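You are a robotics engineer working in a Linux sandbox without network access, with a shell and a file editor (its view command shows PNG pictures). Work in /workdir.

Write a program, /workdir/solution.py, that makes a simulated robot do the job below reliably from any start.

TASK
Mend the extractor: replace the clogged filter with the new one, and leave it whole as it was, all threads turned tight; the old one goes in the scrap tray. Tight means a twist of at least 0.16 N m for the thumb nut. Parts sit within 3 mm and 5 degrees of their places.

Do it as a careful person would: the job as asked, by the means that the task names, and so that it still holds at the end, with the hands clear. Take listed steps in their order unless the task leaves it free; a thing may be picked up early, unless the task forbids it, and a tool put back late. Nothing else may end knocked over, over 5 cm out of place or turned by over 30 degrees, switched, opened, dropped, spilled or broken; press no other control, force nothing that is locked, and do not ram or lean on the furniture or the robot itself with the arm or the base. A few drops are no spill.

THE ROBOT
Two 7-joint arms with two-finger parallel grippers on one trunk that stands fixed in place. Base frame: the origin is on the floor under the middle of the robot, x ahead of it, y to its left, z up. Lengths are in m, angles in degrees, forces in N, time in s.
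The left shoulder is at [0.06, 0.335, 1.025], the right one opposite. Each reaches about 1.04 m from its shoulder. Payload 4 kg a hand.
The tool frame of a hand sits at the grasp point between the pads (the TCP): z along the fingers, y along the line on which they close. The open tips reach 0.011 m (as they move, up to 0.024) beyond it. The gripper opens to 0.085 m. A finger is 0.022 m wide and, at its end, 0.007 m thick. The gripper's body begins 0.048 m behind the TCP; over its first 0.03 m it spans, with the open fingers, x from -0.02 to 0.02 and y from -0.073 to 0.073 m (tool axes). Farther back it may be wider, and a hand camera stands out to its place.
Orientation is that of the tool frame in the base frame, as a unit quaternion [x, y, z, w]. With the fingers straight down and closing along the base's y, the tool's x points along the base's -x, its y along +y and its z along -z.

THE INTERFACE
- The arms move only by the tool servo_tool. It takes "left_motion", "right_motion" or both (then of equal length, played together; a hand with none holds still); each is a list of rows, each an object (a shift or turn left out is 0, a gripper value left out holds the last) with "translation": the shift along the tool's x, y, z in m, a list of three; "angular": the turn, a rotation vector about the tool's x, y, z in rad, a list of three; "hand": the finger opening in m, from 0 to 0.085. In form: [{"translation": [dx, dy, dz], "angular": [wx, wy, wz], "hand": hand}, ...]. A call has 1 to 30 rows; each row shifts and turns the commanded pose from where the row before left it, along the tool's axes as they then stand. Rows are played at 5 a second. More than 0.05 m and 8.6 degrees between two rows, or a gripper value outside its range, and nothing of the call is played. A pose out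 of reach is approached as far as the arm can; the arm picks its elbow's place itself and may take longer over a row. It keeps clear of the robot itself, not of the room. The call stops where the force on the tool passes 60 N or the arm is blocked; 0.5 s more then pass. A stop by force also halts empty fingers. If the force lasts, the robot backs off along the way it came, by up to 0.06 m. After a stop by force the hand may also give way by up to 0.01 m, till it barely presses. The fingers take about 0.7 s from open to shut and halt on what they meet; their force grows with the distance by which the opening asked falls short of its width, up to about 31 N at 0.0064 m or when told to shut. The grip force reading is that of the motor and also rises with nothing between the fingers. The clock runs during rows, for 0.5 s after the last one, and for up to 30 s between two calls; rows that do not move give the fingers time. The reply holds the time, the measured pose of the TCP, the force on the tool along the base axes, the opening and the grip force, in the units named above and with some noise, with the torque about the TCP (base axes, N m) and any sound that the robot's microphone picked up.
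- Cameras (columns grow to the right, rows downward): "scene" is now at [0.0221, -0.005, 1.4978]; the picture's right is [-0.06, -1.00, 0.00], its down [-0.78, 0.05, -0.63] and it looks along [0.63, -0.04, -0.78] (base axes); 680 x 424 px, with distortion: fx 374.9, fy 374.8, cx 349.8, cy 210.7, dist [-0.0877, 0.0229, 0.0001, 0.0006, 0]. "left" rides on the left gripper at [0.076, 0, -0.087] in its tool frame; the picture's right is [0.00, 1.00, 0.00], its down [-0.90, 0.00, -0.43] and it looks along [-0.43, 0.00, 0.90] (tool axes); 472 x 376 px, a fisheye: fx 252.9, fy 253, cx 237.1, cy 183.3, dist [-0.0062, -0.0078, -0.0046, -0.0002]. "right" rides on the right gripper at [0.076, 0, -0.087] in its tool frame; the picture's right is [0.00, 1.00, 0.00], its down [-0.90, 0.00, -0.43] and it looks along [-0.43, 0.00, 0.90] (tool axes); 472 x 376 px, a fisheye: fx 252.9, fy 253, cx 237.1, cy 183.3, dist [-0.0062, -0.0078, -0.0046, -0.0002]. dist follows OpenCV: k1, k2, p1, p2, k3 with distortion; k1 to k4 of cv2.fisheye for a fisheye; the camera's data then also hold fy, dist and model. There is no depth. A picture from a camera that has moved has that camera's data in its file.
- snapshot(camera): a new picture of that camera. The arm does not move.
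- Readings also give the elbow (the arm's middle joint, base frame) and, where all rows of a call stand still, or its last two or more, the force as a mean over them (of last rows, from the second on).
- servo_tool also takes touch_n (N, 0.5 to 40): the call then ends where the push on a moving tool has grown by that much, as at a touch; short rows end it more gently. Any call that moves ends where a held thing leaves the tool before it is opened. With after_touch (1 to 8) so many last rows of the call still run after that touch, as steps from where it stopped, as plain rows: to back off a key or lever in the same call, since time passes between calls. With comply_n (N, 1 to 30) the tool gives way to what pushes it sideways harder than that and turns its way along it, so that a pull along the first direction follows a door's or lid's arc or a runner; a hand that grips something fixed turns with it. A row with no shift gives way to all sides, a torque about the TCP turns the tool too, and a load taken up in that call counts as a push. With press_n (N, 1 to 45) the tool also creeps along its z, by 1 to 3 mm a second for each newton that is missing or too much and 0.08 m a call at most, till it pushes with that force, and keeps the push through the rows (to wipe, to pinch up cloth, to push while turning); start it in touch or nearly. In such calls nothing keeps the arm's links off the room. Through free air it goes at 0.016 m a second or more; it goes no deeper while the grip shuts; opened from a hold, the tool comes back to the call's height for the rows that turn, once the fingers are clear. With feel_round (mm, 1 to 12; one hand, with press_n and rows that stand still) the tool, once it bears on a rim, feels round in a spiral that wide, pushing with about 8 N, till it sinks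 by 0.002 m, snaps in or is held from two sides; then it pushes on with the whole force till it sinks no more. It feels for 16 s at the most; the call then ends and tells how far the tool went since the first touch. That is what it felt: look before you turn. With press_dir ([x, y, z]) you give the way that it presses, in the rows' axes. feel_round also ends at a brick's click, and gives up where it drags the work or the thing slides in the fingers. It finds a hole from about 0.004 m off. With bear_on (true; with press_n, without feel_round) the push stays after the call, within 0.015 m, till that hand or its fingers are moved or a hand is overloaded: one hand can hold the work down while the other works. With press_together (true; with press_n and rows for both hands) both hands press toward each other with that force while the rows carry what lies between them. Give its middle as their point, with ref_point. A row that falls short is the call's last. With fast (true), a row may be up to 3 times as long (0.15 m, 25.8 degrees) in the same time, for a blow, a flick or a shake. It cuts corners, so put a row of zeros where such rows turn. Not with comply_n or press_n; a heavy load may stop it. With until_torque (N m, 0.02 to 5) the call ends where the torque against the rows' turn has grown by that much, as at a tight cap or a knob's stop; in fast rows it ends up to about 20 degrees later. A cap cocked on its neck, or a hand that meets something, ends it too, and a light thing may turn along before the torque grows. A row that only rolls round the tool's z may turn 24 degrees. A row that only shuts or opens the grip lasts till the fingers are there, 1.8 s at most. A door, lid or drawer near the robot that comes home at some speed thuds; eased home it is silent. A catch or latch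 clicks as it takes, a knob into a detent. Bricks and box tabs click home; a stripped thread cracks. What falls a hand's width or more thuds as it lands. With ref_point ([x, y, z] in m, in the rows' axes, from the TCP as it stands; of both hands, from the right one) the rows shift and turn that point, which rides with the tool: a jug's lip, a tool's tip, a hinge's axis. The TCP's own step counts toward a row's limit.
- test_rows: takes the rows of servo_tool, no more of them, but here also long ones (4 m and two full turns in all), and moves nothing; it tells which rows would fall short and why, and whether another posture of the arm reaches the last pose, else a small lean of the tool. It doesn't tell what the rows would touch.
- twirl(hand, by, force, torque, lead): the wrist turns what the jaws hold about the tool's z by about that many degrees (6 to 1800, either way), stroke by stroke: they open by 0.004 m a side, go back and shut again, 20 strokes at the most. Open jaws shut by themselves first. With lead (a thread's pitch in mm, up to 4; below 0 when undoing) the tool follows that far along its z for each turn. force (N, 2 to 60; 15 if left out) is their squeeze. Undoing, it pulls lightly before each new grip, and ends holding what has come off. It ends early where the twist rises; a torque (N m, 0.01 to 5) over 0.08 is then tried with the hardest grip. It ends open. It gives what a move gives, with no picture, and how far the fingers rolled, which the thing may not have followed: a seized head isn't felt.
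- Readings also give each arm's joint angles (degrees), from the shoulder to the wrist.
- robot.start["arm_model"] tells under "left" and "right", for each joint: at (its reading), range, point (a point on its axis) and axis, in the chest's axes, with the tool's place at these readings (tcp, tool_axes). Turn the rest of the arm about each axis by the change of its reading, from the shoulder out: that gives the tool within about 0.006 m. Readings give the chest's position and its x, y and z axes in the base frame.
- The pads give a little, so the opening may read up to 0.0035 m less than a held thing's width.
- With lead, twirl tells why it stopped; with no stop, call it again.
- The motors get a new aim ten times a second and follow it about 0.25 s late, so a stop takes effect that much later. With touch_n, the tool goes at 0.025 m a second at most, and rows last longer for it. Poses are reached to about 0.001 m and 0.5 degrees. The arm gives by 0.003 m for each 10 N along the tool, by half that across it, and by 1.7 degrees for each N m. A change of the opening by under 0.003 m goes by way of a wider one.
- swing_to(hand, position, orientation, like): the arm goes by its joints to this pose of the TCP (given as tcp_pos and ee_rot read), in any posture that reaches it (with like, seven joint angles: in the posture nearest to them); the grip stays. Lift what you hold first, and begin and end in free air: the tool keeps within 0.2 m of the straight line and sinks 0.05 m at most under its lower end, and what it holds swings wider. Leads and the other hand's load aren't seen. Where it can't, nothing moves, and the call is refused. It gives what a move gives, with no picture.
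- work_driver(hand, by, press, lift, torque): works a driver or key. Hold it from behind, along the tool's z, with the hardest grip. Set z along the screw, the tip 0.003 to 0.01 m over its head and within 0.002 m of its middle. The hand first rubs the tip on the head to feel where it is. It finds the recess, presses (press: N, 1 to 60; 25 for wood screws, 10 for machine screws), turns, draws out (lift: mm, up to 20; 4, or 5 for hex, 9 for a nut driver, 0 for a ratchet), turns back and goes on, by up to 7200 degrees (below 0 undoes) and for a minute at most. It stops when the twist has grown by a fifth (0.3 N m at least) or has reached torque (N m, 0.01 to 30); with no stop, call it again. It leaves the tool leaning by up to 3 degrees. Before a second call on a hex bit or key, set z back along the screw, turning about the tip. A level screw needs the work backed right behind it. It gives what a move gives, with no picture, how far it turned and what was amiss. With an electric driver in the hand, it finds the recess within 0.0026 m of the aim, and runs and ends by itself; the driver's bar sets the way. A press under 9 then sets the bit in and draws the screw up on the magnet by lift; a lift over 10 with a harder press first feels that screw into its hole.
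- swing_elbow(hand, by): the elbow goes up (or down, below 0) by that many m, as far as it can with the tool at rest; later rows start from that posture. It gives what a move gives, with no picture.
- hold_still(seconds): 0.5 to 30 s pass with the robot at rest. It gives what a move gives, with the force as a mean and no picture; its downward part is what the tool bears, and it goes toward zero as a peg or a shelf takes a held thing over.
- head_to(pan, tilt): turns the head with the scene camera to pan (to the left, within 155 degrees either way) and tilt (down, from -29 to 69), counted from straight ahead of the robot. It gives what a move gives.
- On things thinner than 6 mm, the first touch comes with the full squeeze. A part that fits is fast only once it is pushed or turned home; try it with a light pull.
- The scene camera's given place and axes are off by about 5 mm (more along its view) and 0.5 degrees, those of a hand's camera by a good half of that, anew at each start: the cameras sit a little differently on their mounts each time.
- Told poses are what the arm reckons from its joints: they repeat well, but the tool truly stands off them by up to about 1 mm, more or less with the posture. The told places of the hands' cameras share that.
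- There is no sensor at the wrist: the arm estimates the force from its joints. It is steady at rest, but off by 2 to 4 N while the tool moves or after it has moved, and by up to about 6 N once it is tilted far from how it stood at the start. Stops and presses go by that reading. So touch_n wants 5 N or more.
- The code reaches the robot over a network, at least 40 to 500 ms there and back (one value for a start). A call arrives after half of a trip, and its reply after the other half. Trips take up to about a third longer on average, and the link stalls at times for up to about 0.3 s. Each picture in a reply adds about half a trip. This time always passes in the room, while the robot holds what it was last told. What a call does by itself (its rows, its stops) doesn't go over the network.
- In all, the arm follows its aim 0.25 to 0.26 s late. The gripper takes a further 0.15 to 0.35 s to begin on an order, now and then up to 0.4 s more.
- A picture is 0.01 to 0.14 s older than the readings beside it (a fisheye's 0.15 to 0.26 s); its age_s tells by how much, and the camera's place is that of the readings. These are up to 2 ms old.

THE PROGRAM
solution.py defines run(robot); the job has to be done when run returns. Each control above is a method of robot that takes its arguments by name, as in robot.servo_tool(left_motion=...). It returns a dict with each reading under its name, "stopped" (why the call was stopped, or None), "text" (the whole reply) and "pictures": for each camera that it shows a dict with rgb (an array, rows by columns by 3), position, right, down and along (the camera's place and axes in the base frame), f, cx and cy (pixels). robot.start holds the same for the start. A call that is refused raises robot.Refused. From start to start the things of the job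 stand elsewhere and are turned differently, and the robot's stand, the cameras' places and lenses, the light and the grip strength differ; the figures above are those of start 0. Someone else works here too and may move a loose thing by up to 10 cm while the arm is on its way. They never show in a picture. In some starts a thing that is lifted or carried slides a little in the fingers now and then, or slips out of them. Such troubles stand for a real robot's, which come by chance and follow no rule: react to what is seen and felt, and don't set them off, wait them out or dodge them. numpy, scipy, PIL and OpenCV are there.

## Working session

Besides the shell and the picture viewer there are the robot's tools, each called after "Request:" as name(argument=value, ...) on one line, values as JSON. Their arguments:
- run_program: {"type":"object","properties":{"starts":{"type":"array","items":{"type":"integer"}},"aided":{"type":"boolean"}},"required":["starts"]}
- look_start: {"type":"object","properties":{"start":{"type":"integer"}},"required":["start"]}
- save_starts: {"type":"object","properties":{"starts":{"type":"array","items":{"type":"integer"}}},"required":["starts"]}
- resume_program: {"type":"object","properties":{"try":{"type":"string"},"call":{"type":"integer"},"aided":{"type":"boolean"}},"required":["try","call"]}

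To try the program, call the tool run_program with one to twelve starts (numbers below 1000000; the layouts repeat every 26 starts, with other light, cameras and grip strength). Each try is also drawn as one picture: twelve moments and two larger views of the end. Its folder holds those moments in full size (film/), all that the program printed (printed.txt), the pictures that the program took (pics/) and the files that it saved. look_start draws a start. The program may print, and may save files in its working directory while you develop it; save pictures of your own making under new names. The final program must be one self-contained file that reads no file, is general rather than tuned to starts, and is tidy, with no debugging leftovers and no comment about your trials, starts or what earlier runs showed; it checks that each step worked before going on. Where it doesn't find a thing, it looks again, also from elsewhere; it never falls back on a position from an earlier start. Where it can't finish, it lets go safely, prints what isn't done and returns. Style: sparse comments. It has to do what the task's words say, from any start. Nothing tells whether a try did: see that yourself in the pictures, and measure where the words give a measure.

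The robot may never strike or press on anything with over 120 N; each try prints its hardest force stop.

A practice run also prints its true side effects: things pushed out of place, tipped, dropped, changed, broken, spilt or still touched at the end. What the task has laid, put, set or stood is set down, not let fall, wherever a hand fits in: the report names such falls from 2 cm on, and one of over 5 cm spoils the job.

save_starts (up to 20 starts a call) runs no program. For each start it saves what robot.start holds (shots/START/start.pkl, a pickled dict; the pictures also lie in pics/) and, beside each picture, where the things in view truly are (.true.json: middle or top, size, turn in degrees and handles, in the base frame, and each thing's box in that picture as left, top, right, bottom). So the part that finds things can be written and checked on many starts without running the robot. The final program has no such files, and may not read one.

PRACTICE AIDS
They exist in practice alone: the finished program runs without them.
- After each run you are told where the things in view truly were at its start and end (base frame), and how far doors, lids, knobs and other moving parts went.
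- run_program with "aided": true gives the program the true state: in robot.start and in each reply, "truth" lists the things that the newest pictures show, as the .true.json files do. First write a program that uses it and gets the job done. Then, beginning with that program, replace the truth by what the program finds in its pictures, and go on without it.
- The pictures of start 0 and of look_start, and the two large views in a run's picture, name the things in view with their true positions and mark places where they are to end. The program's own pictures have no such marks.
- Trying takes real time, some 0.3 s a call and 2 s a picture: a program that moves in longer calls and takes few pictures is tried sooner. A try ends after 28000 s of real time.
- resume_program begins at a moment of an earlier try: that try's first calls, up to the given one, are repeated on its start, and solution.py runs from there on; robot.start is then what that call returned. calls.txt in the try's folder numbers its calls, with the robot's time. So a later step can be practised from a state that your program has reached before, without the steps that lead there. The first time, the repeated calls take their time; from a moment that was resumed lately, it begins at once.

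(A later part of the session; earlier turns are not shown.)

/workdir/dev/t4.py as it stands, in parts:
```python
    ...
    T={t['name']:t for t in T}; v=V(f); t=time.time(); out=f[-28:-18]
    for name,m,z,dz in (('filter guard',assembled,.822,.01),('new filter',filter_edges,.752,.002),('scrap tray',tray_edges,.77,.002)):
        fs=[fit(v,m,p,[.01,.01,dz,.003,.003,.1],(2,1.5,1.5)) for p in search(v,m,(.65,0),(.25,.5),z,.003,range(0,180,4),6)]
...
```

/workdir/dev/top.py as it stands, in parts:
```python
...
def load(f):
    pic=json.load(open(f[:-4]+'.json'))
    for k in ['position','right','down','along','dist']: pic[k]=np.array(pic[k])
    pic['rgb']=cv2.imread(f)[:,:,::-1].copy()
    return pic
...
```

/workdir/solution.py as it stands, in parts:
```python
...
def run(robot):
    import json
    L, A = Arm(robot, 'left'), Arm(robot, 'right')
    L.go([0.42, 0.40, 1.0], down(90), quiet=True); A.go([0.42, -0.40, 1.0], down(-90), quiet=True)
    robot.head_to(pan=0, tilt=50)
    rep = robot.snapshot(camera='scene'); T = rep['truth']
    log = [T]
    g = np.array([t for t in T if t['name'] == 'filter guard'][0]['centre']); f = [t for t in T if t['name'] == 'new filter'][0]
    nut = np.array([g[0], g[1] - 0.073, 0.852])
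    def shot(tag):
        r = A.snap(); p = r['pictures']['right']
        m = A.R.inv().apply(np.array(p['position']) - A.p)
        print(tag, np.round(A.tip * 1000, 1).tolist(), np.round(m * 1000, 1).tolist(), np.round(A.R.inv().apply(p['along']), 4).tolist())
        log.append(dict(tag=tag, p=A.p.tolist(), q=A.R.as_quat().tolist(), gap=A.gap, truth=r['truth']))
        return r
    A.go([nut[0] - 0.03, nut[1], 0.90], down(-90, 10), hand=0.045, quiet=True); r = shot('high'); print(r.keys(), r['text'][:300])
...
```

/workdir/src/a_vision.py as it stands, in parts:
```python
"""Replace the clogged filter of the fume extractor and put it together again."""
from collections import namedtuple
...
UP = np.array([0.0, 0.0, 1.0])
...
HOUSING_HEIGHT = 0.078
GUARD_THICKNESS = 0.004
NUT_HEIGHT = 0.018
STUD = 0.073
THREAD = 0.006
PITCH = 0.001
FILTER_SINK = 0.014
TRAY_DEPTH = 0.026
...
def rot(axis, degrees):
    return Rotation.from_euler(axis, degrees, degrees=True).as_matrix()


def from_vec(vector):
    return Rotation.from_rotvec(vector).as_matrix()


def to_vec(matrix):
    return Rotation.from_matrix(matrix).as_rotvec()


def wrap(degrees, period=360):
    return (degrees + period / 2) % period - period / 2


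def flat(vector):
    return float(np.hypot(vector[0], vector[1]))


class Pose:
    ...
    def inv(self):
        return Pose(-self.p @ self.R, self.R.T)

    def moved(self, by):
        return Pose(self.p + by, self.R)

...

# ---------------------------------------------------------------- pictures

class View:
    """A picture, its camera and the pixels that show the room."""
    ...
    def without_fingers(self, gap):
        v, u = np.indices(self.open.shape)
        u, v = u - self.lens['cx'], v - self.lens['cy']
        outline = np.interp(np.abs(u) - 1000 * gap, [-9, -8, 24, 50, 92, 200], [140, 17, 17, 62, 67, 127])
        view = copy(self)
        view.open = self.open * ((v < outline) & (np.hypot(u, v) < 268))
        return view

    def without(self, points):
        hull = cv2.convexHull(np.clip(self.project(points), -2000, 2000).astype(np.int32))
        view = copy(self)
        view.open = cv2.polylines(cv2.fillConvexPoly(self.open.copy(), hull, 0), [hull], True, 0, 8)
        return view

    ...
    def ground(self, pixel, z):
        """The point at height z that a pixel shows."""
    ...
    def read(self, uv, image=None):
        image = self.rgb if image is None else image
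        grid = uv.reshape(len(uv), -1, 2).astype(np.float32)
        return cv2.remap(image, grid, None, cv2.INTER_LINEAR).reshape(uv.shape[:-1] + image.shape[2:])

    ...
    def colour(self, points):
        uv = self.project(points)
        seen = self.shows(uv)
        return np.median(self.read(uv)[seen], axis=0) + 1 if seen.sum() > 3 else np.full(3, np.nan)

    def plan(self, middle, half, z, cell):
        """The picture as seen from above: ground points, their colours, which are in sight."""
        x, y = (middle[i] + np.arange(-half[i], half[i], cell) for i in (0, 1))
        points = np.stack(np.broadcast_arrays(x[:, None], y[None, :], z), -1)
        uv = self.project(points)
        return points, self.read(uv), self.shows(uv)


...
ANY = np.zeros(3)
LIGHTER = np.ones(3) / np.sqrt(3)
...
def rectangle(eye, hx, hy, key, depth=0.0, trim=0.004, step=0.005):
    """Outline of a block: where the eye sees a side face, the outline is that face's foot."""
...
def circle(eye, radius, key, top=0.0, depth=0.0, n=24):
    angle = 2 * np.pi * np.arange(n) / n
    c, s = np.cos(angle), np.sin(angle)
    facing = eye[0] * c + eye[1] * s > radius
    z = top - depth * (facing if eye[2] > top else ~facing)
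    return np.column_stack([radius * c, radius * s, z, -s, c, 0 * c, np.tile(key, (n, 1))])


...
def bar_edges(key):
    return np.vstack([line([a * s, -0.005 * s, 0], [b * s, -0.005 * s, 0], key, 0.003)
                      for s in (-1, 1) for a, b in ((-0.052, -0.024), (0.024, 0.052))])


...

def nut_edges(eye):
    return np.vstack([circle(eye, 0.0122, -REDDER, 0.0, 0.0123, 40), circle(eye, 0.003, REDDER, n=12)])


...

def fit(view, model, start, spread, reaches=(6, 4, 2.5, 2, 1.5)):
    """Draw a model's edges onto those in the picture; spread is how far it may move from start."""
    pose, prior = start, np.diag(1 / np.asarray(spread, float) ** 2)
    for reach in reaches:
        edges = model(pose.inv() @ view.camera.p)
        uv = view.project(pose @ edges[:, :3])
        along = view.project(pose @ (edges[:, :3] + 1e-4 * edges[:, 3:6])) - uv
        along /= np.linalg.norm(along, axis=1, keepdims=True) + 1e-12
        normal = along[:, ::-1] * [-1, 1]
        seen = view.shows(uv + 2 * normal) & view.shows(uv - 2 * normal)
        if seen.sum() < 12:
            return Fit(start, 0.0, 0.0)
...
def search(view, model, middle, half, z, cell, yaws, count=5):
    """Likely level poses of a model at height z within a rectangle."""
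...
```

```bash
cd /workdir; python - <<'EOF'
s=open('src/a_vision.py').read()
s=s.replace('''def fit(view, model, start, spread, reaches=(6, 4, 2.5, 2, 1.5)):
    """Draw a model's edges onto those in the picture; spread is how far it may move from start."""
    pose, prior = start, np.diag(1 / np.asarray(spread, float) ** 2)
''','''def fit(view, model, start, spread, axes=np.eye(3), reaches=None):
    """Draw a model's edges onto the picture's. spread: how far it may shift and turn about axes."""
    reaches = reaches or ((6, 4, 2.5, 2, 1.5) if view.fisheye else (2, 1.5, 1.5))
    frame = np.kron(np.eye(2), start.R.T @ axes)
    pose, prior = start, frame / np.square(spread) @ frame.T
''')
s=s.replace('''def nut_edges(eye):''','''def sunk_filter_edges(pleats):
    """A filter down in the housing; pleats is how they differ from its frame."""
    return lambda eye: np.vstack([rectangle(eye, 0.054, 0.054, -pleats, step=0.008), bar_edges(pleats)])


def nut_edges(eye):''')
s+='''

def orange_spots(view):
    r, g, b = np.moveaxis(cv2.GaussianBlur(view.rgb, (0, 0), 0.8), -1, 0)
    orange = (r > 50) & (g < 0.68 * r) & (b < 0.48 * r) & (g - b > 0.13 * (r - b))
    orange = cv2.morphologyEx(np.uint8(orange), cv2.MORPH_OPEN, np.ones((3, 3)))
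    _, _, stats, middles = cv2.connectedComponentsWithStats(orange)
    return zip(middles[1:], stats[1:, cv2.CC_STAT_AREA])


def grid(xs, ys, z=0.0):
    return np.array([[x, y, z] for x in xs for y in ys])


def pleats_and_bar(view, pose):
    pleats = grid(np.linspace(-0.045, 0.045, 7), (-0.04, -0.03, -0.02, 0.02, 0.03, 0.04))
    bar = grid(np.outer((-1, 1), np.linspace(0.03, 0.05, 6)).ravel(), [0])
    return view.colour(pose @ pleats), view.colour(pose @ bar)


def looks_new(view, pose):
    pleats, bar = pleats_and_bar(view, pose)
    return pleats[2] > 0.7 * pleats[0] and pleats.sum() > 1.2 * bar.sum()


def looks_clogged(view, pose):
    pleats, bar = pleats_and_bar(view, pose)
    return pleats[2] / pleats[0] < 0.78 * bar[2] / bar[0] and pleats[1] > 0.55 * pleats[0]


def looks_red(view, pose):
    r, g, b = view.colour(pose @ np.vstack([grid((-0.085, 0.085), np.linspace(-0.06, 0.06, 9)),
                                            grid(np.linspace(-0.07, 0.07, 9), (-0.072, 0.072))]))
    return max(g, b) < 0.6 * r
'''
open('src/a_vision.py','w').write(s)
EOF
cat > src/b_arm.py <<'EOF'


# ---------------------------------------------------------------- an arm
# Poses of a hand are those of its fingertips.

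TIP = Pose([0, 0, 0.024])
WRIST = 0.3335
REACH = 0.727
WIDE = 0.085
STILL = {}
SHUT = {'hand': 0.0}


class Setback(Exception):
    """A step went wrong; it may be tried again."""


def down(yaw, lean=0.0):
    """Fingers down; a lean tips the wrist away from the camera's side."""
    return rot('z', yaw) @ rot('y', 180 + lean)


def roll(degrees, sink=0.0):
    n = max(1, int(np.ceil(abs(degrees) / 23.5)))
    return [{'angular': [0, 0, float(np.radians(degrees)) / n], 'translation': [0, 0, sink / n]}] * n


def hand_points(gap):
    """Outermost points of the fingers, the gripper's body and its camera."""
    blocks = [(0, 0.011, gap / 2 + 0.007, 0), (0, 0.011, gap / 2 + 0.014, -0.02),
              (0, 0.018, gap / 2 + 0.035, -0.045), (0, 0.02, 0.073, -0.072),
              (0, 0.045, 0.06, -0.105), (0.076, 0.024, 0.024, -0.095)]
    return np.vstack([grid((x - hx, x, x + hx), (-hy, 0, hy), z) for x, hx, hy, z in blocks])


class Arm:
    def __init__(self, robot, side):
        self.robot, self.side = robot, side
        self.sign = 1 if side == 'left' else -1
        self.work_yaw, self.middle_yaw = 90 * self.sign, 150 * self.sign
        self.shoulder = np.add(robot.start['chest position'], [0.06, 0.335 * self.sign, 0])
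        self.load = self.held = self.width = None
        self.note(robot.start)
        self.camera_axes = self.tip.R.T @ View(robot.start['pictures'][side]).camera.R
        self.camera_place = self.tip.inv() @ robot.start['pictures'][side]['position']

    def note(self, reply):
        turn = Rotation.from_quat(reply[self.side + '_ee_rot']).as_matrix()
        self.tip = Pose(reply[self.side + '_tcp_pos'], turn) @ TIP
        self.gap = reply[self.side + '_finger_gap']
        return reply['stopped']

    def heading(self, R):
        """The hand's yaw, counted within the wrist's range."""
        return self.middle_yaw + wrap(np.degrees(np.arctan2(-R[0, 1], R[1, 1])) - self.middle_yaw)

    def overreach(self, pose):
        return np.linalg.norm(pose @ [0, 0, -WRIST] - self.shoulder) - REACH

    def drawn_in(self, pose, slack=0.0):
        """The pose, brought toward the shoulder if it is out of reach."""
        out = pose @ [0, 0, -WRIST] - self.shoulder
        excess = flat(out) - np.sqrt((REACH + slack) ** 2 - out[2] ** 2)
        return pose.moved(-max(excess, 0) * out * [1, 1, 0] / flat(out))

    def rows(self, goals, step):
        rows, last = [], self.tip
        for goal in goals:
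            start, a, b = last, self.heading(last.R), self.heading(goal.R)
            base = rot('z', -a) @ start.R
            swing = to_vec(base.T @ rot('z', -b) @ goal.R)
            turn = abs(b - a) + np.degrees(np.linalg.norm(swing))
            n = int(np.ceil(max(np.linalg.norm(goal.p - start.p) / step, turn / 8, 1)))
            for t in np.arange(1, n + 1) / n:
                R = rot('z', a + t * (b - a)) @ base @ from_vec(t * swing)
                pose = self.drawn_in(Pose(start.p + t * (goal.p - start.p), R), 0.007)
                change = TIP @ last.inv() @ pose @ TIP.inv()
                rows.append({'translation': change.p.tolist(), 'angular': to_vec(change.R).tolist()})
                last = pose
        return rows

    def play(self, rows, **until):
        """Play rows. Tells whether a stop that was asked for came; any other is a setback."""
        for i in range(0, len(rows), 30):
            stopped = self.note(self.robot.servo_tool(**{self.side + '_motion': rows[i:i + 30]}, **until))
            if self.load:
                self.check_load(stopped)
            if stopped and not until:
                raise Setback(f'the {self.side} arm was stopped: {stopped}')
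            if stopped:
                return True
        return False

    def check_load(self, wait):
        if wait:
            self.note(self.robot.hold_still(seconds=0.6))
        if self.gap < 0.5 * self.width:
            part, self.load = self.load, None
            part.pose, part.fell = self.tip @ self.held, True
            raise Setback(f'the {part.name} slipped out of the fingers')

    def go(self, *goals, step=0.035, hand=None, **until):
        rows = self.rows(goals, step)
        if hand is not None:
            rows[0]['hand'] = hand
        return self.play(rows + [STILL], **until)

    def settle(self, goal):
        """Reach a pose closely. Tiny steps are not followed, so each try ends with a dip."""
        for _ in range(3):
            miss = goal.p - self.tip.p
            twist = np.degrees(np.linalg.norm(to_vec(self.tip.R.T @ goal.R)))
            if flat(miss) < 0.0004 and abs(miss[2]) < 0.001 and twist < 0.3:
                return
            self.go(goal.moved(0.0025 * UP), goal, step=0.02)
        if np.linalg.norm(goal.p - self.tip.p) > 0.003:
            raise Setback(f'the {self.side} hand does not get where it should')

    def feel_down(self, z, force=6):
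        """Sink to the height z or to a firm touch; tells how far above z the fingertips end."""
        for _ in range(3):
            before = self.tip.p[2]
            goal = self.tip.moved((z - before) * UP)
            touched = self.go(goal, step=0.0025, touch_n=force)
            if not touched or self.tip.p[2] - z < 0.0055 or before - self.tip.p[2] < 0.0015:
                break
        return self.tip.p[2] - z

    def grip(self, width):
        self.play([{'hand': width}])

    def twirl(self, by, **options):
        return self.note(self.robot.twirl(hand=self.side, by=by, force=30, **options))

    def look(self):
        self.play([STILL])
        view = View(self.robot.snapshot(camera=self.side)['pictures'][self.side])
        view.camera.p = self.tip.p + view.camera.R @ self.camera_axes.T @ self.camera_place
        return view
EOF
cat > src/c_job.py <<'EOF'


# ---------------------------------------------------------------- the parts

class Part:
    """half: half length and width; height: of its top face over what it stands on; crown: what
    stands above that face; grips: (turn, width, cost); depth: where the fingertips go."""

    def __init__(self, name, edges, half, height, crown=0.0, grips=(), depth=0.0, looks=None, sunk=None):
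        self.name, self.edges, self.half, self.height, self.crown = name, edges, np.array(half), height, crown
        self.grips, self.depth, self.looks, self.sunk = grips, depth, looks, sunk
        self.pose, self.fell = None, False

    def outline(self):
        x, y = (np.linspace(-h, h, 7) for h in self.half)
        return np.vstack([grid(x, y), grid(x, y, -self.height)])


class Nut(Part):
    def __init__(self, end):
        grips = [(turn, 0.0255, 0) for turn in range(0, 360, 15)]
        super().__init__('thumb nut', nut_edges, (0.013, 0.013), NUT_HEIGHT, 0.0, grips, -0.0145)
        self.seat = np.array([end * STUD, 0, NUT_HEIGHT])
        self.on_stud = True

    def outline(self):
        return np.vstack([circle(UP, 0.013, ANY, z)[:, :3] for z in (0, -0.013)])


def box_distance(points, pose, half, top, bottom):
    local = pose.inv() @ points
    outside = np.c_[np.abs(local[:, :2]) - half, np.maximum(local[:, 2] - top, bottom - local[:, 2])]
    return np.linalg.norm(np.maximum(outside, 0), axis=1) + np.minimum(outside.max(1), 0)


# ---------------------------------------------------------------- the job

CELL = 0.004
STROKE = 280
NUT_OPEN = 0.038
TIGHT = 0.27
RESTING = [0.02, 0.02, 0.003, 0.003, 0.003, 0.2]
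LEANING = [0.02, 0.02, 0.02, 0.2, 0.2, 0.2]


class Job:
    def __init__(self, robot):
        self.robot = robot
        self.left, self.right = self.arms = Arm(robot, 'left'), Arm(robot, 'right')
        tab = [(0, 0.008, 0), (180, 0.008, 0), (90, 0.04, 8), (270, 0.04, 8)]
        knob = [(turn, 0.0234, 3 * (turn % 180 > 0)) for turn in range(0, 360, 30)]
        self.housing = Part('extractor', housing_edges, (0.084, 0.068), HOUSING_HEIGHT)
        self.guard = Part('guard', guard_edges, (0.083, 0.066), GUARD_THICKNESS, 0.02, knob, 0.0025)
        self.old = Part('clogged filter', old_filter_edges, (0.059, 0.059), 0.012, 0.012, tab, 0.0015,
                        looks_clogged, sunk_filter_edges(-LIGHTER))
        self.new = Part('new filter', new_filter_edges, (0.059, 0.059), 0.012, 0.012, tab, 0.0015,
                        looks_new, sunk_filter_edges(LIGHTER))
        self.tray = Part('scrap tray', tray_edges, (0.095, 0.08), 0.03, looks=looks_red)
        self.nuts = [Nut(-1), Nut(1)]
        self.parts = [self.housing, self.guard, self.old, self.new, self.tray, *self.nuts]
        self.table = self.bench = self.guard_spot = self.overview_picture = None
        self.scene_shift = np.zeros(3)
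        self.level_felt = False
        self.fitted = []

    @property
    def carry(self):
        return self.table + 0.136

    # -------- moving about

    def rise(self, arm):
        if self.table is not None and arm.tip.p[2] < self.carry - 0.004:
            arm.go(arm.tip.moved((self.carry - arm.tip.p[2]) * UP), step=0.02)

    def travel(self, arm, goal, hand=None):
        """Go to a pose, above everything on the bench, with the other arm out of the way."""
        other = self.right if arm is self.left else self.left
        self.rest(other)
        self.fly(arm, goal, hand)

    def fly(self, arm, goal, hand=None):
        turn = np.linalg.norm(to_vec(arm.tip.R.T @ goal.R))
        if self.table is None or (flat(goal.p - arm.tip.p) < 0.006 and turn < 0.1):
            arm.go(goal, hand=hand)
            return
        self.rise(arm)
        over = goal.moved(max(self.carry - goal.p[2], 0) * UP)
        arm.go(*([over, over, goal] if over.p[2] > goal.p[2] else [goal]), hand=hand,
               step=0.025 if arm.load else 0.035)

    def rest(self, arm):
        goal = Pose([0.42, 0.40 * arm.sign, 1.0], arm.tip.R if arm.load else down(arm.work_yaw))
        if np.linalg.norm(goal.p - arm.tip.p) > 0.02:
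            self.fly(arm, goal)

    def clearance(self, pose, gap, part):
        points = pose @ hand_points(gap)
        gaps = [box_distance(points, self.housing.pose, (0.086, 0.013), 0.028, 0).min()]
        for other in self.parts:
            if other is not part and other.pose is not None and self.on_bench(other, 0.01):
                gaps.append(box_distance(points, other.pose, other.half, 0, -other.height).min())
        return min(gaps)

    def awkwardness(self, arm, pose, gap, part, yaw):
        """A cost for a working pose of the hand: reach, wrist range, neighbours, turn from yaw."""
        heading = arm.heading(pose.R)
        lifted = pose.moved((min(self.carry - pose.p[2], 0.02 if part in self.nuts else 0.07)) * UP)
        cost = abs(heading - yaw) / 100 + 100 * (abs(heading - arm.middle_yaw) > 152)
        cost += 100 * (arm.overreach(pose) > 0.003) + 1000 * max(arm.overreach(lifted), 0)
        if pose.p[2] < self.table + 0.04:
            room = self.clearance(pose, gap, part)
            cost += 200 * max(0.012 - room, 0) + 20 * (room < 0.002)
        return cost

    def on_bench(self, part, within=0.004):
        return abs(part.pose.p[2] - part.height - self.table) < within

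    def filter_seat(self):
        return self.housing.pose.moved(-FILTER_SINK * UP)

    # -------- seeing

    def sight(self, view, part, middle, half):
        """The pose of a part that lies somewhere within half of middle, or None."""
        if part in self.nuts:
            return self.sight_nut(view, part, middle, max(half))
        cell, step = (0.002, 3) if view.fisheye else (0.003, 4)

        def fits(heights, spread, count):
            starts = [pose for z in heights
                      for pose in search(view, part.edges, middle, half, z, cell, range(0, 180, step), count)]
            return [fit(view, part.edges, start, spread) for start in starts]

        def best(fits, need):
            good = [f for f in fits if f.score > need and f.seen > 0.3
                    and (part.looks is None or part.looks(view, f.pose))]
            if not view.fisheye and part in (self.old, self.new) and not part.fell:
                good = [f for f in good if flat(f.pose.p - self.housing.pose.p) > 0.1]
            return max(good, key=lambda f: f.score * f.seen ** 0.3).pose if good else None

        heights, known = [self.table + part.height], []
        if part is self.guard:
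            heights.append(self.table + HOUSING_HEIGHT + GUARD_THICKNESS)
        if part.pose is not None and not part.fell:
            known.append(fit(view, part.edges, part.pose, RESTING))
        pose = best(known + fits(heights, RESTING, 5), 0.66 if view.fisheye else 0.6)
        if pose is None and part.sunk:
            pose = best([fit(view, part.sunk, self.filter_seat(), [0.0005] * 3 + [0.002] * 3)], 0.5)
        if pose is None and part.grips:
            pose = best(fits(self.table + np.arange(0.015, 0.11, 0.015), LEANING, 3), 0.62)
        if pose is not None and part.pose is not None and abs(wrap(pose.yaw - part.pose.yaw)) > 90:
            pose = pose @ Pose([0, 0, 0], rot('z', 180))
        return pose

    def sight_nut(self, view, nut, middle, radius):
        other = self.nuts[nut is self.nuts[0]]
        heights = [self.table + NUT_HEIGHT] if nut.fell or not nut.on_stud else []
        heights += [self.table + HOUSING_HEIGHT + z for z in (0.004, 0.022)] if nut.fell else [nut.pose.p[2]]
        found = []
        for pixel, area in orange_spots(view):
            for z in heights:
                top = view.ground(pixel, z - 0.006) + 0.006 * UP
                size = np.sqrt(area) * np.linalg.norm(top - view.camera.p) / view.lens['f']
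                if 0.014 < size < 0.034 and flat(top - middle) < radius and flat(top - other.pose.p) > 0.015:
                    found.append(fit(view, nut_edges, Pose(top), [0.01, 0.01, 0.0004, 0.005, 0.005, 1e-3]))
        found = [f for f in found if f.score > (0.62 if view.fisheye else 0.45) and f.seen > 0.7]
        return min(found, key=lambda f: flat(f.pose.p - middle) - 0.2 * f.score).pose if found else None

    def spot(self, arm, part, view=None):
        """Look for a part from where the hand is; tells whether it was seen."""
        view = view or arm.look()
        if part not in self.nuts:
            view = view.without_fingers(arm.gap)
        if arm.load:
            view = view.without(arm.tip @ arm.held @ arm.load.outline())
        pose = self.sight(view, part, part.pose.p, (0.16, 0.16))
        if pose is not None:
            self.update(part, pose)
        return pose is not None

    def update(self, part, pose):
        part.pose = pose.level(pose.p[2]) if pose.tilt < 1.2 else pose
        if part is self.guard and any(nut.on_stud for nut in self.nuts):
            self.housing.pose = part.pose.moved(-GUARD_THICKNESS * UP)
            for nut in self.nuts:
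                if nut.on_stud:
                    risen = 0.0 if nut.pose is None else nut.pose.p[2] - (part.pose @ nut.seat)[2]
                    nut.pose = Pose(part.pose @ nut.seat + np.clip(risen, 0, THREAD) * self.level_felt * UP)

    def overview(self, pan=0):
        for arm in self.arms:
            self.rest(arm)
        self.robot.head_to(pan=pan, tilt=50)
        view = View(self.robot.snapshot(camera='scene')['pictures']['scene'])
        view.camera.p += self.scene_shift
        return view

    def viewpoint(self, arm, part):
        if arm.load:
            R = self.placing(arm, part.pose.level(self.carry), range(0, 360, 90)).R
            back = 0.07 * R[:, 0] if arm.load in self.nuts else [arm.load.half[1] + 0.045, 0, 0]
        else:
            R = down(arm.work_yaw, 10)
            back = (0.01 + 0.3 * max(self.carry - part.pose.p[2] - 0.04, 0)) * R[:, 0]
        return Pose([*(part.pose.p - back)[:2], self.carry], R)

    def locate(self, arm, part):
        """Find a part with the hand's camera: where it last was, where the head sees it, round about."""
        shifts = [(0, 0, 0), None, (-0.08, 0, 0.05), (0, 0.12, 0.05), (0, -0.12, 0.05), (0.06, 0, 0.05)]
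        for shift in shifts:
            if shift is None:
                pose = self.sight(self.overview(), part, self.housing.pose.p, (0.3, 0.55))
                if pose is None:
                    continue
                self.update(part, pose)
                shift = (0, 0, 0)
            for _ in range(3):
                before = part.pose.p
                goal = arm.drawn_in(self.viewpoint(arm, part).moved(shift))
                self.travel(arm, goal, None if arm.load else WIDE)
                if not self.spot(arm, part):
                    break
                if flat(part.pose.p - before) < 0.03 and not any(shift):
                    return
                shift = (0, 0, 0)
        raise Setback(f'the {part.name} is not to be seen')

    def check_hold(self, arm, view):
        """Measure how the load now sits in the fingers."""
        part, start = arm.load, arm.tip @ arm.held
        if part in self.nuts:
            spread = [0.002, 0.0005, 0.0005, 0.002, 0.02, 0.001]
        else:
            spread, view = [0.005, 0.001, 0.005, 0.001, 0.15, 0.01], view.without_fingers(arm.gap)
        found = fit(view, part.edges, start, spread, arm.tip.R)
        if found.score < 0.72:
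            spread = [0.005, 0.001, 0.005, 0.002, 0.15, 0.01]
            slides = [arm.tip @ Pose([x, 0, z], rot('y', pitch)) @ arm.held for x in (-0.004, 0.004)
                      for z in (0, 0.005) for pitch in (-24, -12, 0, 12, 24)]
            found = max([found] + [fit(view, part.edges, s, spread, arm.tip.R) for s in slides],
                        key=lambda f: f.score)
        if found.score < 0.5:
            raise Setback(f'the {part.name} is not seen in the fingers')
        arm.held = arm.tip.inv() @ found.pose

    # -------- getting ready

    def survey(self):
        for pan in (0, 25, -25):
            view = self.overview(pan)
            for z in (0.82, 0.78, 0.86, 0.74, 0.90):
                starts = search(view, closed_extractor_edges, (0.65, 0), (0.25, 0.4), z, 0.003, range(0, 180, 4))
                found = max((fit(view, closed_extractor_edges, start, [0.01] * 3 + [0.003, 0.003, 0.1])
                             for start in starts), key=lambda f: f.score * f.seen)
                if found.score * found.seen > 0.62:
                    self.update(self.guard, found.pose)
                    self.table = found.pose.p[2] - HOUSING_HEIGHT - GUARD_THICKNESS
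                    for part in (self.new, self.tray):
                        part.pose = self.sight(view, part, found.pose.p, (0.3, 0.55)) or part.pose
                    if self.new.pose and self.tray.pose:
                        self.map_bench(view)
                        return True
        raise Setback('the extractor, the new filter and the scrap tray are not all to be seen')

    def map_bench(self, view):
        points, rgb, seen = view.plan(self.housing.pose.p, (0.3, 0.55), self.table, CELL)
        front = self.housing.pose.p + grid(np.linspace(-0.17, -0.11, 7), np.linspace(-0.12, 0.08, 11))
        front[:, 2] = self.table
        r, g, b = np.moveaxis((cv2.GaussianBlur(rgb, (0, 0), 0.8) + 1) / view.colour(front), -1, 0)
        bare = (r > 0.5) & (np.abs(g / r - 1) < 0.06) & (b < 1.05 * r)
        taped = (r > 0.7) & (g > 0.82 * r) & (b < 0.85 * g)
        free = cv2.medianBlur(np.uint8(seen & (bare | taped)), 3) > 0
        self.bench = points, free

    def calibrate(self, arm):
        """Find where the camera sits on the hand, from two looks at the guard half a turn apart."""
        for _ in range(2):
            before, looks = self.guard.pose.p, []
            for yaw in (arm.work_yaw + 180 * arm.sign, arm.work_yaw):
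                self.travel(arm, arm.drawn_in(Pose([*before[:2], self.carry], down(yaw))), WIDE)
                view = arm.look().without_fingers(arm.gap)
                starts = search(view, guard_edges, before, (0.13, 0.13), before[2], 0.002, range(0, 180, 3))
                found = max((fit(view, guard_edges, start, [0.02, 0.02, 0.01, 0.005, 0.005, 0.2])
                             for start in starts), key=lambda f: f.score)
                if found.score < 0.66:
                    self.locate(arm, self.guard)
                    raise Setback('the guard is not where it was')
                looks.append((arm.tip.R, found.pose))
            (R1, first), (R2, second) = looks
            error = np.linalg.lstsq((R1 - R2)[:, :2], first.p - second.p, rcond=None)[0]
            if np.linalg.norm(error) > 0.014:
                raise Setback('the guard was moved')
            arm.camera_place[:2] -= error
            seen = second.level(second.p[2]).moved(-R2[:, :2] @ error)
            if abs(wrap(seen.yaw - self.guard.pose.yaw)) > 90:
                seen = seen @ Pose([0, 0, 0], rot('z', 180))
            self.update(self.guard, seen)
            if flat(seen.p - before) < 0.04:
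                break
        if not self.level_felt:
            self.feel_level(arm, before)
        level = self.table + HOUSING_HEIGHT + GUARD_THICKNESS
        arm.camera_place[2] += seen.p[2] - level
        for nut in self.nuts:
            nut.pose = None
        self.update(self.guard, seen.level(level))
        return True

    def feel_level(self, arm, scene_guard):
        """Touch a nut to learn the true height, and set the head camera's findings right by it."""
        top = min((nut.pose.p for nut in self.nuts), key=lambda p: flat(p - arm.shoulder))
        above = Pose(top + 0.014 * UP, down(arm.work_yaw))
        self.travel(arm, above, 0.0)
        arm.settle(above)
        if arm.feel_down(top[2] - 0.014, 5) < 0.003:
            raise Setback('no nut is felt where it was seen')
        level = arm.tip.p[2] - NUT_HEIGHT
        self.rise(arm)
        shift = np.r_[self.guard.pose.p[:2], level] - scene_guard
        self.table, self.level_felt = level - HOUSING_HEIGHT - GUARD_THICKNESS, True
        if flat(shift) < 0.03:
            self.scene_shift = shift
        shift = np.r_[self.scene_shift[:2], shift[2]]
        self.new.pose, self.tray.pose = self.new.pose.moved(shift), self.tray.pose.moved(shift)
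        self.bench = self.bench[0] + shift, self.bench[1]

    # -------- picking and placing

    def free_spots(self, part, near, barred=()):
        """Poses on the bench with room for a part, the best first."""
        points, bare = self.bench
        edge = int(np.median([np.argmax(column) for column in bare.T if column.any()]))
        taken = np.zeros_like(bare)
        others = [(other.pose, other.half) for other in self.parts if other is not part and other.pose]
        if self.guard_spot and part is not self.guard:
            others.append((self.guard_spot, self.guard.half))
        for pose, half in others + [(pose, np.array([0.02, 0.02])) for pose in barred]:
            taken |= (box_distance(points.reshape(-1, 3), pose, half, 1, -1) < 0).reshape(bare.shape)

        def room(mask, half):
            kernel = np.ones(2 * np.rint(half[::-1] / CELL).astype(int) + 1)
            inside = cv2.erode(np.uint8(mask), kernel, borderValue=0)
            return cv2.distanceTransform(inside, cv2.DIST_L2, 3) * CELL

        if part in self.nuts:
            gap = room(bare & ~taken, part.half)
            cost = 10 * np.maximum(0.035 - gap, 0)
        else:
            beyond = np.indices(bare.shape)[0] <= edge + 1
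            gap = room((bare | beyond) & ~taken, part.half)
            overhang = part.half[1] - (points[..., 0] - points[edge, 0, 0])
            cost = 10 * np.maximum(0.025 - gap, 0) + 5 * np.maximum(overhang, 0) + 9 * (overhang > 0.03)
        cost = cost + np.linalg.norm(points[..., :2] - near[:2], axis=-1) + 9 * (gap < 0.011)
        points, cost = points[::2, ::2].reshape(-1, 3), cost[::2, ::2].ravel()
        for i in np.argsort(cost)[:min((cost < 9).sum(), 600)]:
            yield Pose([*points[i, :2], self.table + part.height], rot('z', 90))

    def placing(self, arm, target, turns, yaw=None):
        """The handiest pose of the hand that puts its load at target, turned by one of turns."""
        poses = [target @ Pose([0, 0, 0], rot('z', turn)) @ arm.held.inv() for turn in turns]
        yaw = arm.work_yaw if yaw is None else yaw
        return min(poses, key=lambda pose: self.awkwardness(arm, pose, arm.width + 0.02, arm.load, yaw))

    def turns(self, part):
        return range(0, 360, 15 if part in self.nuts else 180)

    def grasp(self, arm, part, bound_for):
        """The handiest grasp, and its width, among those with which the hand reaches bound_for."""
        options = []
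        for turn, width, cost in part.grips:
            for lean in ((0, 12, 24) if part in self.nuts else range(8, 34, 3)):
                inner = Pose((part.depth + 0.011 * np.sin(np.radians(lean))) * UP, down(turn, lean))
                pose = part.pose @ inner
                total = cost + lean / 20 + self.awkwardness(arm, pose, width + 0.02, part, arm.work_yaw)
                if bound_for:
                    ends = [bound_for @ Pose([0, 0, 0], rot('z', t)) @ inner for t in (0, 180)]
                    total += 0.3 * min(self.awkwardness(arm, end, 0.0, part, arm.work_yaw) for end in ends)
                options.append((total, pose, width))
        _, pose, width = min(options, key=lambda option: option[0])
        if arm.overreach(pose) > 0.006:
            raise Setback(f'the {part.name} is out of reach')
        return pose, width

    def pick(self, arm, part, bound_for=None):
        """Take up a part that has just been located."""
        for _ in range(3):
            grasp, width = self.grasp(arm, part, bound_for)
            lift = (part.crown - part.depth + 0.008) * grasp.R[:, 2] @ -UP * part.pose.R[:, 2]
            before = part.pose.p
            self.travel(arm, grasp.moved(lift), width + 0.022)
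            if not self.spot(arm, part):
                raise Setback(f'the {part.name} is no longer there')
            if np.linalg.norm(part.pose.p - before) < 0.005:
                break
        grasp, width = self.grasp(arm, part, bound_for)
        self.travel(arm, grasp.moved(lift))
        arm.settle(grasp.moved(lift))
        if part.pose.tilt > 3:
            arm.go(grasp, step=0.0025, touch_n=7)
        elif arm.feel_down(grasp.p[2], 7) > 0.004:
            raise Setback(f'the fingers do not get down beside the {part.name}')
        arm.grip(0.0)
        if abs(arm.gap - width) > 0.003:
            arm.grip(width + 0.02)
            raise Setback(f'the fingers did not close on the {part.name}')
        self.take_up(arm, part)

    def take_up(self, arm, part):
        arm.load, arm.width, arm.held = part, arm.gap, arm.tip.inv() @ part.pose
        part.fell = False
        if arm.go(arm.tip.moved((0.012 if part in self.nuts else 0.03) * UP), step=0.004, touch_n=12):
            self.release(arm)
            raise Setback(f'the {part.name} is stuck')
        self.rise(arm)
        self.check_hold(arm, arm.look())

    def release(self, arm):
        part, arm.load = arm.load, None
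        part.pose = arm.tip @ arm.held
        arm.grip(arm.width + 0.013)

    def set_down(self, arm, target, turns):
        """Set the load down gently; tells whether it met its support at the right height."""
        part = arm.load
        self.travel(arm, self.placing(arm, target, turns).moved(0.035 * UP))
        self.check_hold(arm, arm.look())
        goal = self.placing(arm, target, turns, arm.heading(arm.tip.R))
        arm.go(goal.moved(0.02 * UP), step=0.02)
        if arm.feel_down(goal.p[2] - 0.006) > 0.0105:
            return False
        self.release(arm)
        self.update(part, part.pose.level(target.p[2]))
        self.rise(arm)
        return True

    def put_aside(self, arm):
        part, barred = arm.load, []
        near = self.housing.pose.p + [-0.1, 0.1 * arm.sign, 0]
        for _ in range(3):
            for spot in self.free_spots(part, near, barred):
                pose = self.placing(arm, spot, self.turns(part))
                if self.awkwardness(arm, pose, arm.width + 0.02, part, arm.heading(pose.R)) < 1.5:
                    break
            else:
                break
            if self.set_down(arm, spot, self.turns(part)):
                return
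            barred.append(spot)
        raise Setback(f'there is no free place for the {part.name}')

    def fit_onto(self, arm, base, place, drop, yaw=None):
        """Bring the load to its place on base, from drop above it, and let go once it is down."""
        part = arm.load

        def goal():
            target = base.pose.level(base.pose.p[2]) @ Pose(place)
            return self.placing(arm, target, self.turns(part), yaw)

        for _ in range(3):
            self.locate(arm, base)
            if arm.overreach(goal().moved(drop * UP)) > 0.007:
                raise Setback(f'the {part.name} is held too awkwardly')
            self.travel(arm, goal().moved((drop + 0.004) * UP))
            for _ in range(3):
                before, view = goal(), arm.look()
                self.check_hold(arm, view)
                if part is not self.guard:
                    self.spot(arm, base, view)
                self.travel(arm, goal().moved((drop + 0.002) * UP))
                arm.settle(goal().moved(drop * UP))
                if np.linalg.norm(goal().p - before.p) < 0.001:
                    break
            z = goal().p[2]
            arm.feel_down(z - 0.003)
            if arm.tip.p[2] > z + 0.0025:
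                arm.play([STILL] * 10, press_n=8, feel_round=3, press_dir=(-UP @ arm.tip.R).tolist())
            if arm.tip.p[2] < z + 0.0025:
                self.release(arm)
                self.fitted.append(part)
                return
            self.rise(arm)
            self.check_hold(arm, arm.look())
        raise Setback(f'the {part.name} does not go into its place')

    # -------- the nuts

    def nut_arm(self, nut):
        stud = self.guard.pose @ nut.seat if nut.on_stud else self.housing.pose @ nut.seat
        return min(self.arms, key=lambda arm: flat(stud - arm.shoulder))

    def round_nut(self, arm, nut, yaw, look):
        """Set the open fingers round a nut on its stud, upright and at this yaw."""
        turn = arm.heading(arm.tip.R) - yaw
        if abs(turn) > 10:
            arm.play(roll(turn) + [STILL])
        if look and not self.spot(arm, nut):
            raise Setback('the thumb nut is not seen on its stud')
        arm.settle(Pose(nut.pose.p + (nut.depth + 0.0015) * UP, down(yaw)))

    def reach_nut(self, arm, nut):
        self.locate(arm, self.guard)
        yaw = arm.work_yaw if nut.pose.p[1] * arm.sign > self.guard.pose.p[1] * arm.sign else 3 * arm.work_yaw
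        for _ in range(3):
            before = nut.pose.p
            above = Pose(before + 0.006 * UP, down(yaw))
            if arm.overreach(above) > 0.008:
                raise Setback('the thumb nut is out of reach')
            self.travel(arm, above, NUT_OPEN)
            if not self.spot(arm, nut):
                raise Setback('the thumb nut is not seen on its stud')
            if flat(nut.pose.p - before) < 0.004:
                break
        arm.settle(Pose(nut.pose.p + 0.004 * UP, down(yaw)))
        if arm.feel_down(nut.pose.p[2] + nut.depth + 0.0015, 7) > 0.004:
            raise Setback('the fingers do not get down beside the thumb nut')

    def follow_thread(self, nut, degrees):
        low = (self.guard.pose @ nut.seat)[2]
        z = np.clip(nut.pose.p[2] - PITCH * degrees / 360, low, low + THREAD)
        nut.pose = Pose([*nut.pose.p[:2], z])

    def unscrew(self, arm, nut):
        self.reach_nut(arm, nut)
        yaw = arm.middle_yaw - STROKE / 2
        for stroke in range(int(np.ceil(360 * THREAD / PITCH / STROKE))):
            self.round_nut(arm, nut, yaw, stroke % 3 == 0)
            arm.play([SHUT] + roll(-STROKE, -PITCH * STROKE / 360) + [{'hand': NUT_OPEN}] + roll(STROKE))
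            self.follow_thread(nut, -STROKE)
        for _ in range(4):
            self.round_nut(arm, nut, arm.middle_yaw - 90, True)
            arm.twirl(-720, lead=-1000 * PITCH)
            if abs(arm.gap - 0.0255) < 0.002:
                nut.on_stud = False
                nut.pose = arm.tip @ Pose((nut.depth + 0.0015) * UP, down(0))
                self.take_up(arm, nut)
                return
            arm.grip(NUT_OPEN)
        raise Setback('the thumb nut does not come off')

    def tighten(self, arm, nut):
        self.reach_nut(arm, nut)
        yaw, turned = arm.middle_yaw + STROKE / 2, 0.0
        for stroke in range(14):
            self.round_nut(arm, nut, yaw, stroke % 3 == 0)
            sink = PITCH * STROKE / 360 + 0.001 * (stroke == 0)
            firm = arm.play([SHUT] + roll(STROKE, sink), until_torque=0.15)
            by = yaw - arm.heading(arm.tip.R)
            turned += by
            self.follow_thread(nut, by)
            arm.grip(NUT_OPEN)
            if firm:
                self.round_nut(arm, nut, arm.middle_yaw + 60, True)
                stopped = arm.twirl(360, torque=TIGHT, lead=1000 * PITCH)
                arm.grip(NUT_OPEN)
                if stopped and 'torque' in stopped:
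                    return turned
        raise Setback('the thumb nut does not come tight')

    def nut_rise(self, arm, nut):
        """How far a nut stands above its seat, by touch."""
        top = self.guard.pose @ nut.seat
        above = Pose([*nut.pose.p[:2], top[2] + THREAD + 0.006], down(arm.heading(arm.tip.R)))
        arm.go(above, step=0.01)
        arm.grip(0.0)
        arm.feel_down(top[2] - 0.004, 5)
        rise = arm.tip.p[2] - top[2]
        self.rise(arm)
        return rise

    # -------- the steps; each tells whether its aim is seen to be reached

    def take_nut_off(self, nut):
        arm = self.nut_arm(nut)
        if self.guard_spot is None:
            self.guard_spot = next(self.free_spots(self.guard, self.housing.pose.p + [-0.1, -0.1, 0]), None)
        if nut.on_stud:
            self.unscrew(arm, nut)
        else:
            self.locate(arm, nut)
            if self.on_bench(nut, 0.008):
                return True
            self.pick(arm, nut)
        self.put_aside(arm)
        return False

    def take_guard_off(self):
        arm = self.right
        self.locate(arm, self.guard)
        if self.on_bench(self.guard) and self.guard.pose.tilt < 3:
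            self.guard_spot = None
            return True
        self.pick(arm, self.guard)
        self.put_aside(arm)
        return False

    def scrap_old_filter(self):
        arm = self.left
        if self.old.pose is None or flat(self.old.pose.p - self.housing.pose.p) < 0.1:
            self.locate(arm, self.housing)
            self.old.pose = self.filter_seat()
        self.locate(arm, self.old)
        if flat(self.old.pose.p - self.housing.pose.p) > 0.1:
            self.locate(arm, self.tray)
            corners = self.tray.pose.inv() @ self.old.pose @ self.old.outline()
            if (np.abs(corners[:, :2]) < self.tray.half).all() and corners[:, 2].max() < -0.006:
                return True
        self.pick(arm, self.old)
        self.locate(arm, self.tray)
        floor = self.tray.pose.level(self.table + self.tray.height - TRAY_DEPTH + self.old.height)
        inward = floor.R[:, 0] * np.sign(floor.R[:, 0] @ (arm.shoulder - floor.p))
        if not self.set_down(arm, floor.moved(0.012 * inward), range(0, 360, 90)):
            raise Setback('the clogged filter does not get down into the tray')
        return False

    def fit_new_filter(self):
        arm = self.right
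        if self.new in self.fitted:
            self.fitted.remove(self.new)
            self.locate(arm, self.housing)
            self.new.pose = self.filter_seat()
            self.locate(arm, self.new)
            if np.linalg.norm(self.new.pose.p - self.filter_seat().p) < 0.003 and self.new.pose.tilt < 2:
                return True
        self.locate(arm, self.new)
        self.pick(arm, self.new, self.filter_seat())
        self.fit_onto(arm, self.housing, -FILTER_SINK * UP, FILTER_SINK + self.new.height + 0.006)
        return False

    def fit_guard(self):
        arm = self.right
        self.locate(arm, self.guard)
        seat = self.housing.pose.moved(GUARD_THICKNESS * UP)
        miss = seat.inv() @ self.guard.pose
        if flat(miss.p) < 0.008 and abs(miss.p[2]) < 0.0025 and miss.tilt < 1.2 and abs(wrap(miss.yaw, 180)) < 4:
            self.guard.pose = self.guard.pose @ Pose([0, 0, 0], rot('z', miss.yaw - wrap(miss.yaw, 180)))
            self.housing.pose = self.guard.pose.moved(-GUARD_THICKNESS * UP)
            return True
        self.pick(arm, self.guard, seat)
        self.fit_onto(arm, self.housing, GUARD_THICKNESS * UP, 0.023)
        return False

    def fit_nut(self, nut):
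        arm = self.nut_arm(nut)
        if not nut.on_stud:
            self.locate(arm, nut)
            self.pick(arm, nut)
            inward = self.guard.pose.p - self.guard.pose @ nut.seat
            yaw = arm.heading(down(np.degrees(np.arctan2(-inward[1], -inward[0]))))
            self.fit_onto(arm, self.guard, nut.seat + THREAD * UP, 0.011, yaw)
            nut.on_stud = True
        self.tighten(arm, nut)
        if self.nut_rise(arm, nut) < 0.002:
            return True
        self.unscrew(arm, nut)
        raise Setback('the thumb nut came tight before it was down')

    # -------- the whole

    def recover(self):
        """Empty the hands without letting anything fall, and lift them."""
        for arm in self.arms:
            for _ in range(3):
                try:
                    if arm.load:
                        arm.grip(0.0)
                        self.put_aside(arm)
                    elif arm.gap < NUT_OPEN - 0.005:
                        arm.grip(min(arm.gap + 0.014, NUT_OPEN))
                    self.rise(arm)
                    break
                except (Setback, self.robot.Refused) as trouble:
                    print(f'While clearing the {arm.side} hand: {trouble}')

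    def persist(self, aim, step, *arguments):
        for _ in range(8):
            try:
                if step(*arguments):
                    print(f'Done: {aim}.')
                    return True
            except (Setback, self.robot.Refused) as trouble:
                print(f'Trying to {aim}: {trouble}')
                self.recover()
        return False

    def steps(self):
        yield 'find the parts', self.survey
        first = min(self.arms, key=lambda arm: min(flat(nut.pose.p - arm.shoulder) for nut in self.nuts))
        for arm in sorted(self.arms, key=lambda arm: arm is not first):
            yield f'calibrate the {arm.side} camera', self.calibrate, arm
        self.nuts.sort(key=lambda nut: -nut.pose.p[1])
        for side, nut in zip(('left', 'right'), self.nuts):
            yield f'take off the {side} thumb nut', self.take_nut_off, nut
        yield 'take off the guard', self.take_guard_off
        yield 'put the clogged filter in the scrap tray', self.scrap_old_filter
        yield 'fit the new filter', self.fit_new_filter
        yield 'fit the guard', self.fit_guard
        for side, nut in zip(('right', 'left'), self.nuts[::-1]):
            yield f'fit and tighten the {side} thumb nut', self.fit_nut, nut


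def run(robot):
    job = Job(robot)
    for aim, *step in job.steps():
        if not job.persist(aim, *step):
            print(f'Not done: could not {aim}; the later steps are left undone too.')
            break
    job.recover()
    for arm in job.arms:
        job.persist(f'clear the {arm.side} hand', lambda: job.rest(arm) or True)
EOF
cat > src/z_debug.py <<'EOF'


import pickle, sys, traceback
_LOG = open('log.txt', 'w'); _S = {'t': 0, 'n': 0, 'truth': None, 'k': 0}
def _w(*a): print('%6.1f #%d' % (_S['t'], _S['n']), *a, file=_LOG, flush=True)
def _mm(p): return np.round(np.asarray(p) * 1000, 1).tolist()
def _ps(p): return 'None' if p is None else '%s y%.1f t%.1f' % (_mm(p.p), p.yaw, p.tilt)
class _Robot:
    def __init__(s, r): s.r = r; s.start = r.start; s.Refused = r.Refused
    def __getattr__(s, name):
        def f(**kw):
            _S['n'] += 1
            rep = getattr(s.r, name)(**kw)
            _S['t'] = rep.get('clock', _S['t']); _S['truth'] = rep.get('truth') or _S['truth']
            if name != 'snapshot':
                side = kw.get('hand') or ('left' if 'left_motion' in kw else 'right' if 'right_motion' in kw else None)
                if side:
                    rows = kw.get(side + '_motion', [])
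                    if rows != [STILL]:
                        tip = Pose(rep[side + '_tcp_pos'], Rotation.from_quat(rep[side + '_ee_rot']).as_matrix()) @ TIP
                        _w('   ', name[:5], side[0], len(rows), {k: v for k, v in kw.items() if 'motion' not in k and k not in ('hand', 'press_dir')} or '', _mm(tip.p), 'q7', rep[side + '_joint angles'][6], 'f', rep[side + '_contact_force'], 'tz', rep[side + '_torque'][2], 'gap', rep[side + '_finger_gap'], rep['stopped'] or '', [(k, v) for k, v in rep.items() if not k.startswith(('left_', 'right_', 'chest', 'head', 'text', 'stopped', 'clock', 'truth', 'pictures'))] or '')
            return rep
        return f
_NAMES = {'extractor': 'fume extractor', 'guard': 'filter guard'}
_TOP = {'extractor': 0.031, 'guard': -0.008, 'clogged filter': 0.0, 'new filter': 0.0, 'thumb nut': 0.009, 'scrap tray': 0.015}
def _err(part, pose):
    T = [t for t in _S['truth'] or [] if t['name'] == _NAMES.get(part.name, part.name)]
    if not T or pose is None: return ''
    t = min(T, key=lambda t: flat(pose.p - t['centre']))
    return 'ERR %s true yaw %s tilt %s' % (_mm(pose.p - t['centre'] - _TOP[part.name] * UP), t['yaw'], t.get('tilt'))
_fits = []
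_fit0 = fit
def fit(*a, **k):
    f = _fit0(*a, **k); _fits.append(f); return f
def _dump(tag, view, **k):
    pickle.dump(dict(n=_S['n'], p=view.camera.p, R=view.camera.R, **k), open('views.pkl', 'ab'))
_sight0 = Job.sight
def _sight(s, view, part, middle, half):
    del _fits[:]; pose = _sight0(s, view, part, middle, half)
    top = sorted(_fits, key=lambda f: -f.score); mine = [f for f in _fits if pose is not None and np.allclose(f.pose.p, pose.p)]
    _w('  sight', part.name, _ps(pose), ['%.2f/%.2f' % (f.score, f.seen) for f in mine[:1]], 'others', ['%.2f' % f.score for f in top if pose is None or flat(f.pose.p - pose.p) > 0.002 or abs(wrap(f.pose.yaw - pose.yaw, 180)) > 5][:2], len(_fits), _err(part, pose))
    _dump('sight', view, part=part.name, last=None if part.pose is None else (part.pose.p, part.pose.R), table=s.table)
    return pose
Job.sight = _sight
_hold0 = Job.check_hold
def _hold(s, arm, view):
    del _fits[:]; before = arm.tip @ arm.held
    _dump('hold', view, part=arm.load.name, tip=(arm.tip.p, arm.tip.R), held=(arm.held.p, arm.held.R), gap=arm.gap)
    try: _hold0(s, arm, view)
    finally:
        now = arm.tip @ arm.held
        _w('  hold', arm.load.name, 'change', _mm((now.p - before.p) @ arm.tip.R), np.round(np.degrees(to_vec(now.R @ before.R.T) @ arm.tip.R), 1).tolist(), '%.2f' % max(f.score for f in _fits), len(_fits), _ps(now), _err(arm.load, now))
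Job.check_hold = _hold
def _trace(name):
    f0 = getattr(Job, name)
    def f(s, *a, **k):
        _w(name, *[getattr(x, 'name', None) or getattr(x, 'side', None) or (_ps(x) if isinstance(x, Pose) else '') for x in a])
        try: r = f0(s, *a, **k)
        except Exception as e:
            if not getattr(e, 'told', 0): _w('!!', name, repr(e)); e.told = 1
            raise
        if name == 'calibrate': _w('  camera', _mm(a[0].camera_place), 'table', s.table, 'shift', _mm(s.scene_shift), _ps(s.guard.pose))
        if name in ('tighten', 'nut_rise'): _w('  ->', name, r)
        return r
    setattr(Job, name, f)
for _n in 'survey calibrate feel_level locate pick take_up release set_down fit_onto unscrew tighten nut_rise recover'.split(): _trace(_n)
_run0 = run
def run(robot):
    try: _run0(_Robot(robot))
    except Exception: _w(traceback.format_exc()); raise
EOF
cat > build.sh <<'EOF'
#!/bin/bash
cd /workdir; cat src/a_vision.py src/b_arm.py src/c_job.py > dev/sol.py
if [ "$1" = final ]; then cp dev/sol.py solution.py; else cat dev/sol.py src/z_debug.py > solution.py; fi
python -m py_compile solution.py && wc -l solution.py
EOF
chmod +x build.sh; ./build.sh; python -m pyflakes dev/sol.py 2>&1 | head
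```

```text
1272 solution.py
python3.13: No module named pyflakes
```

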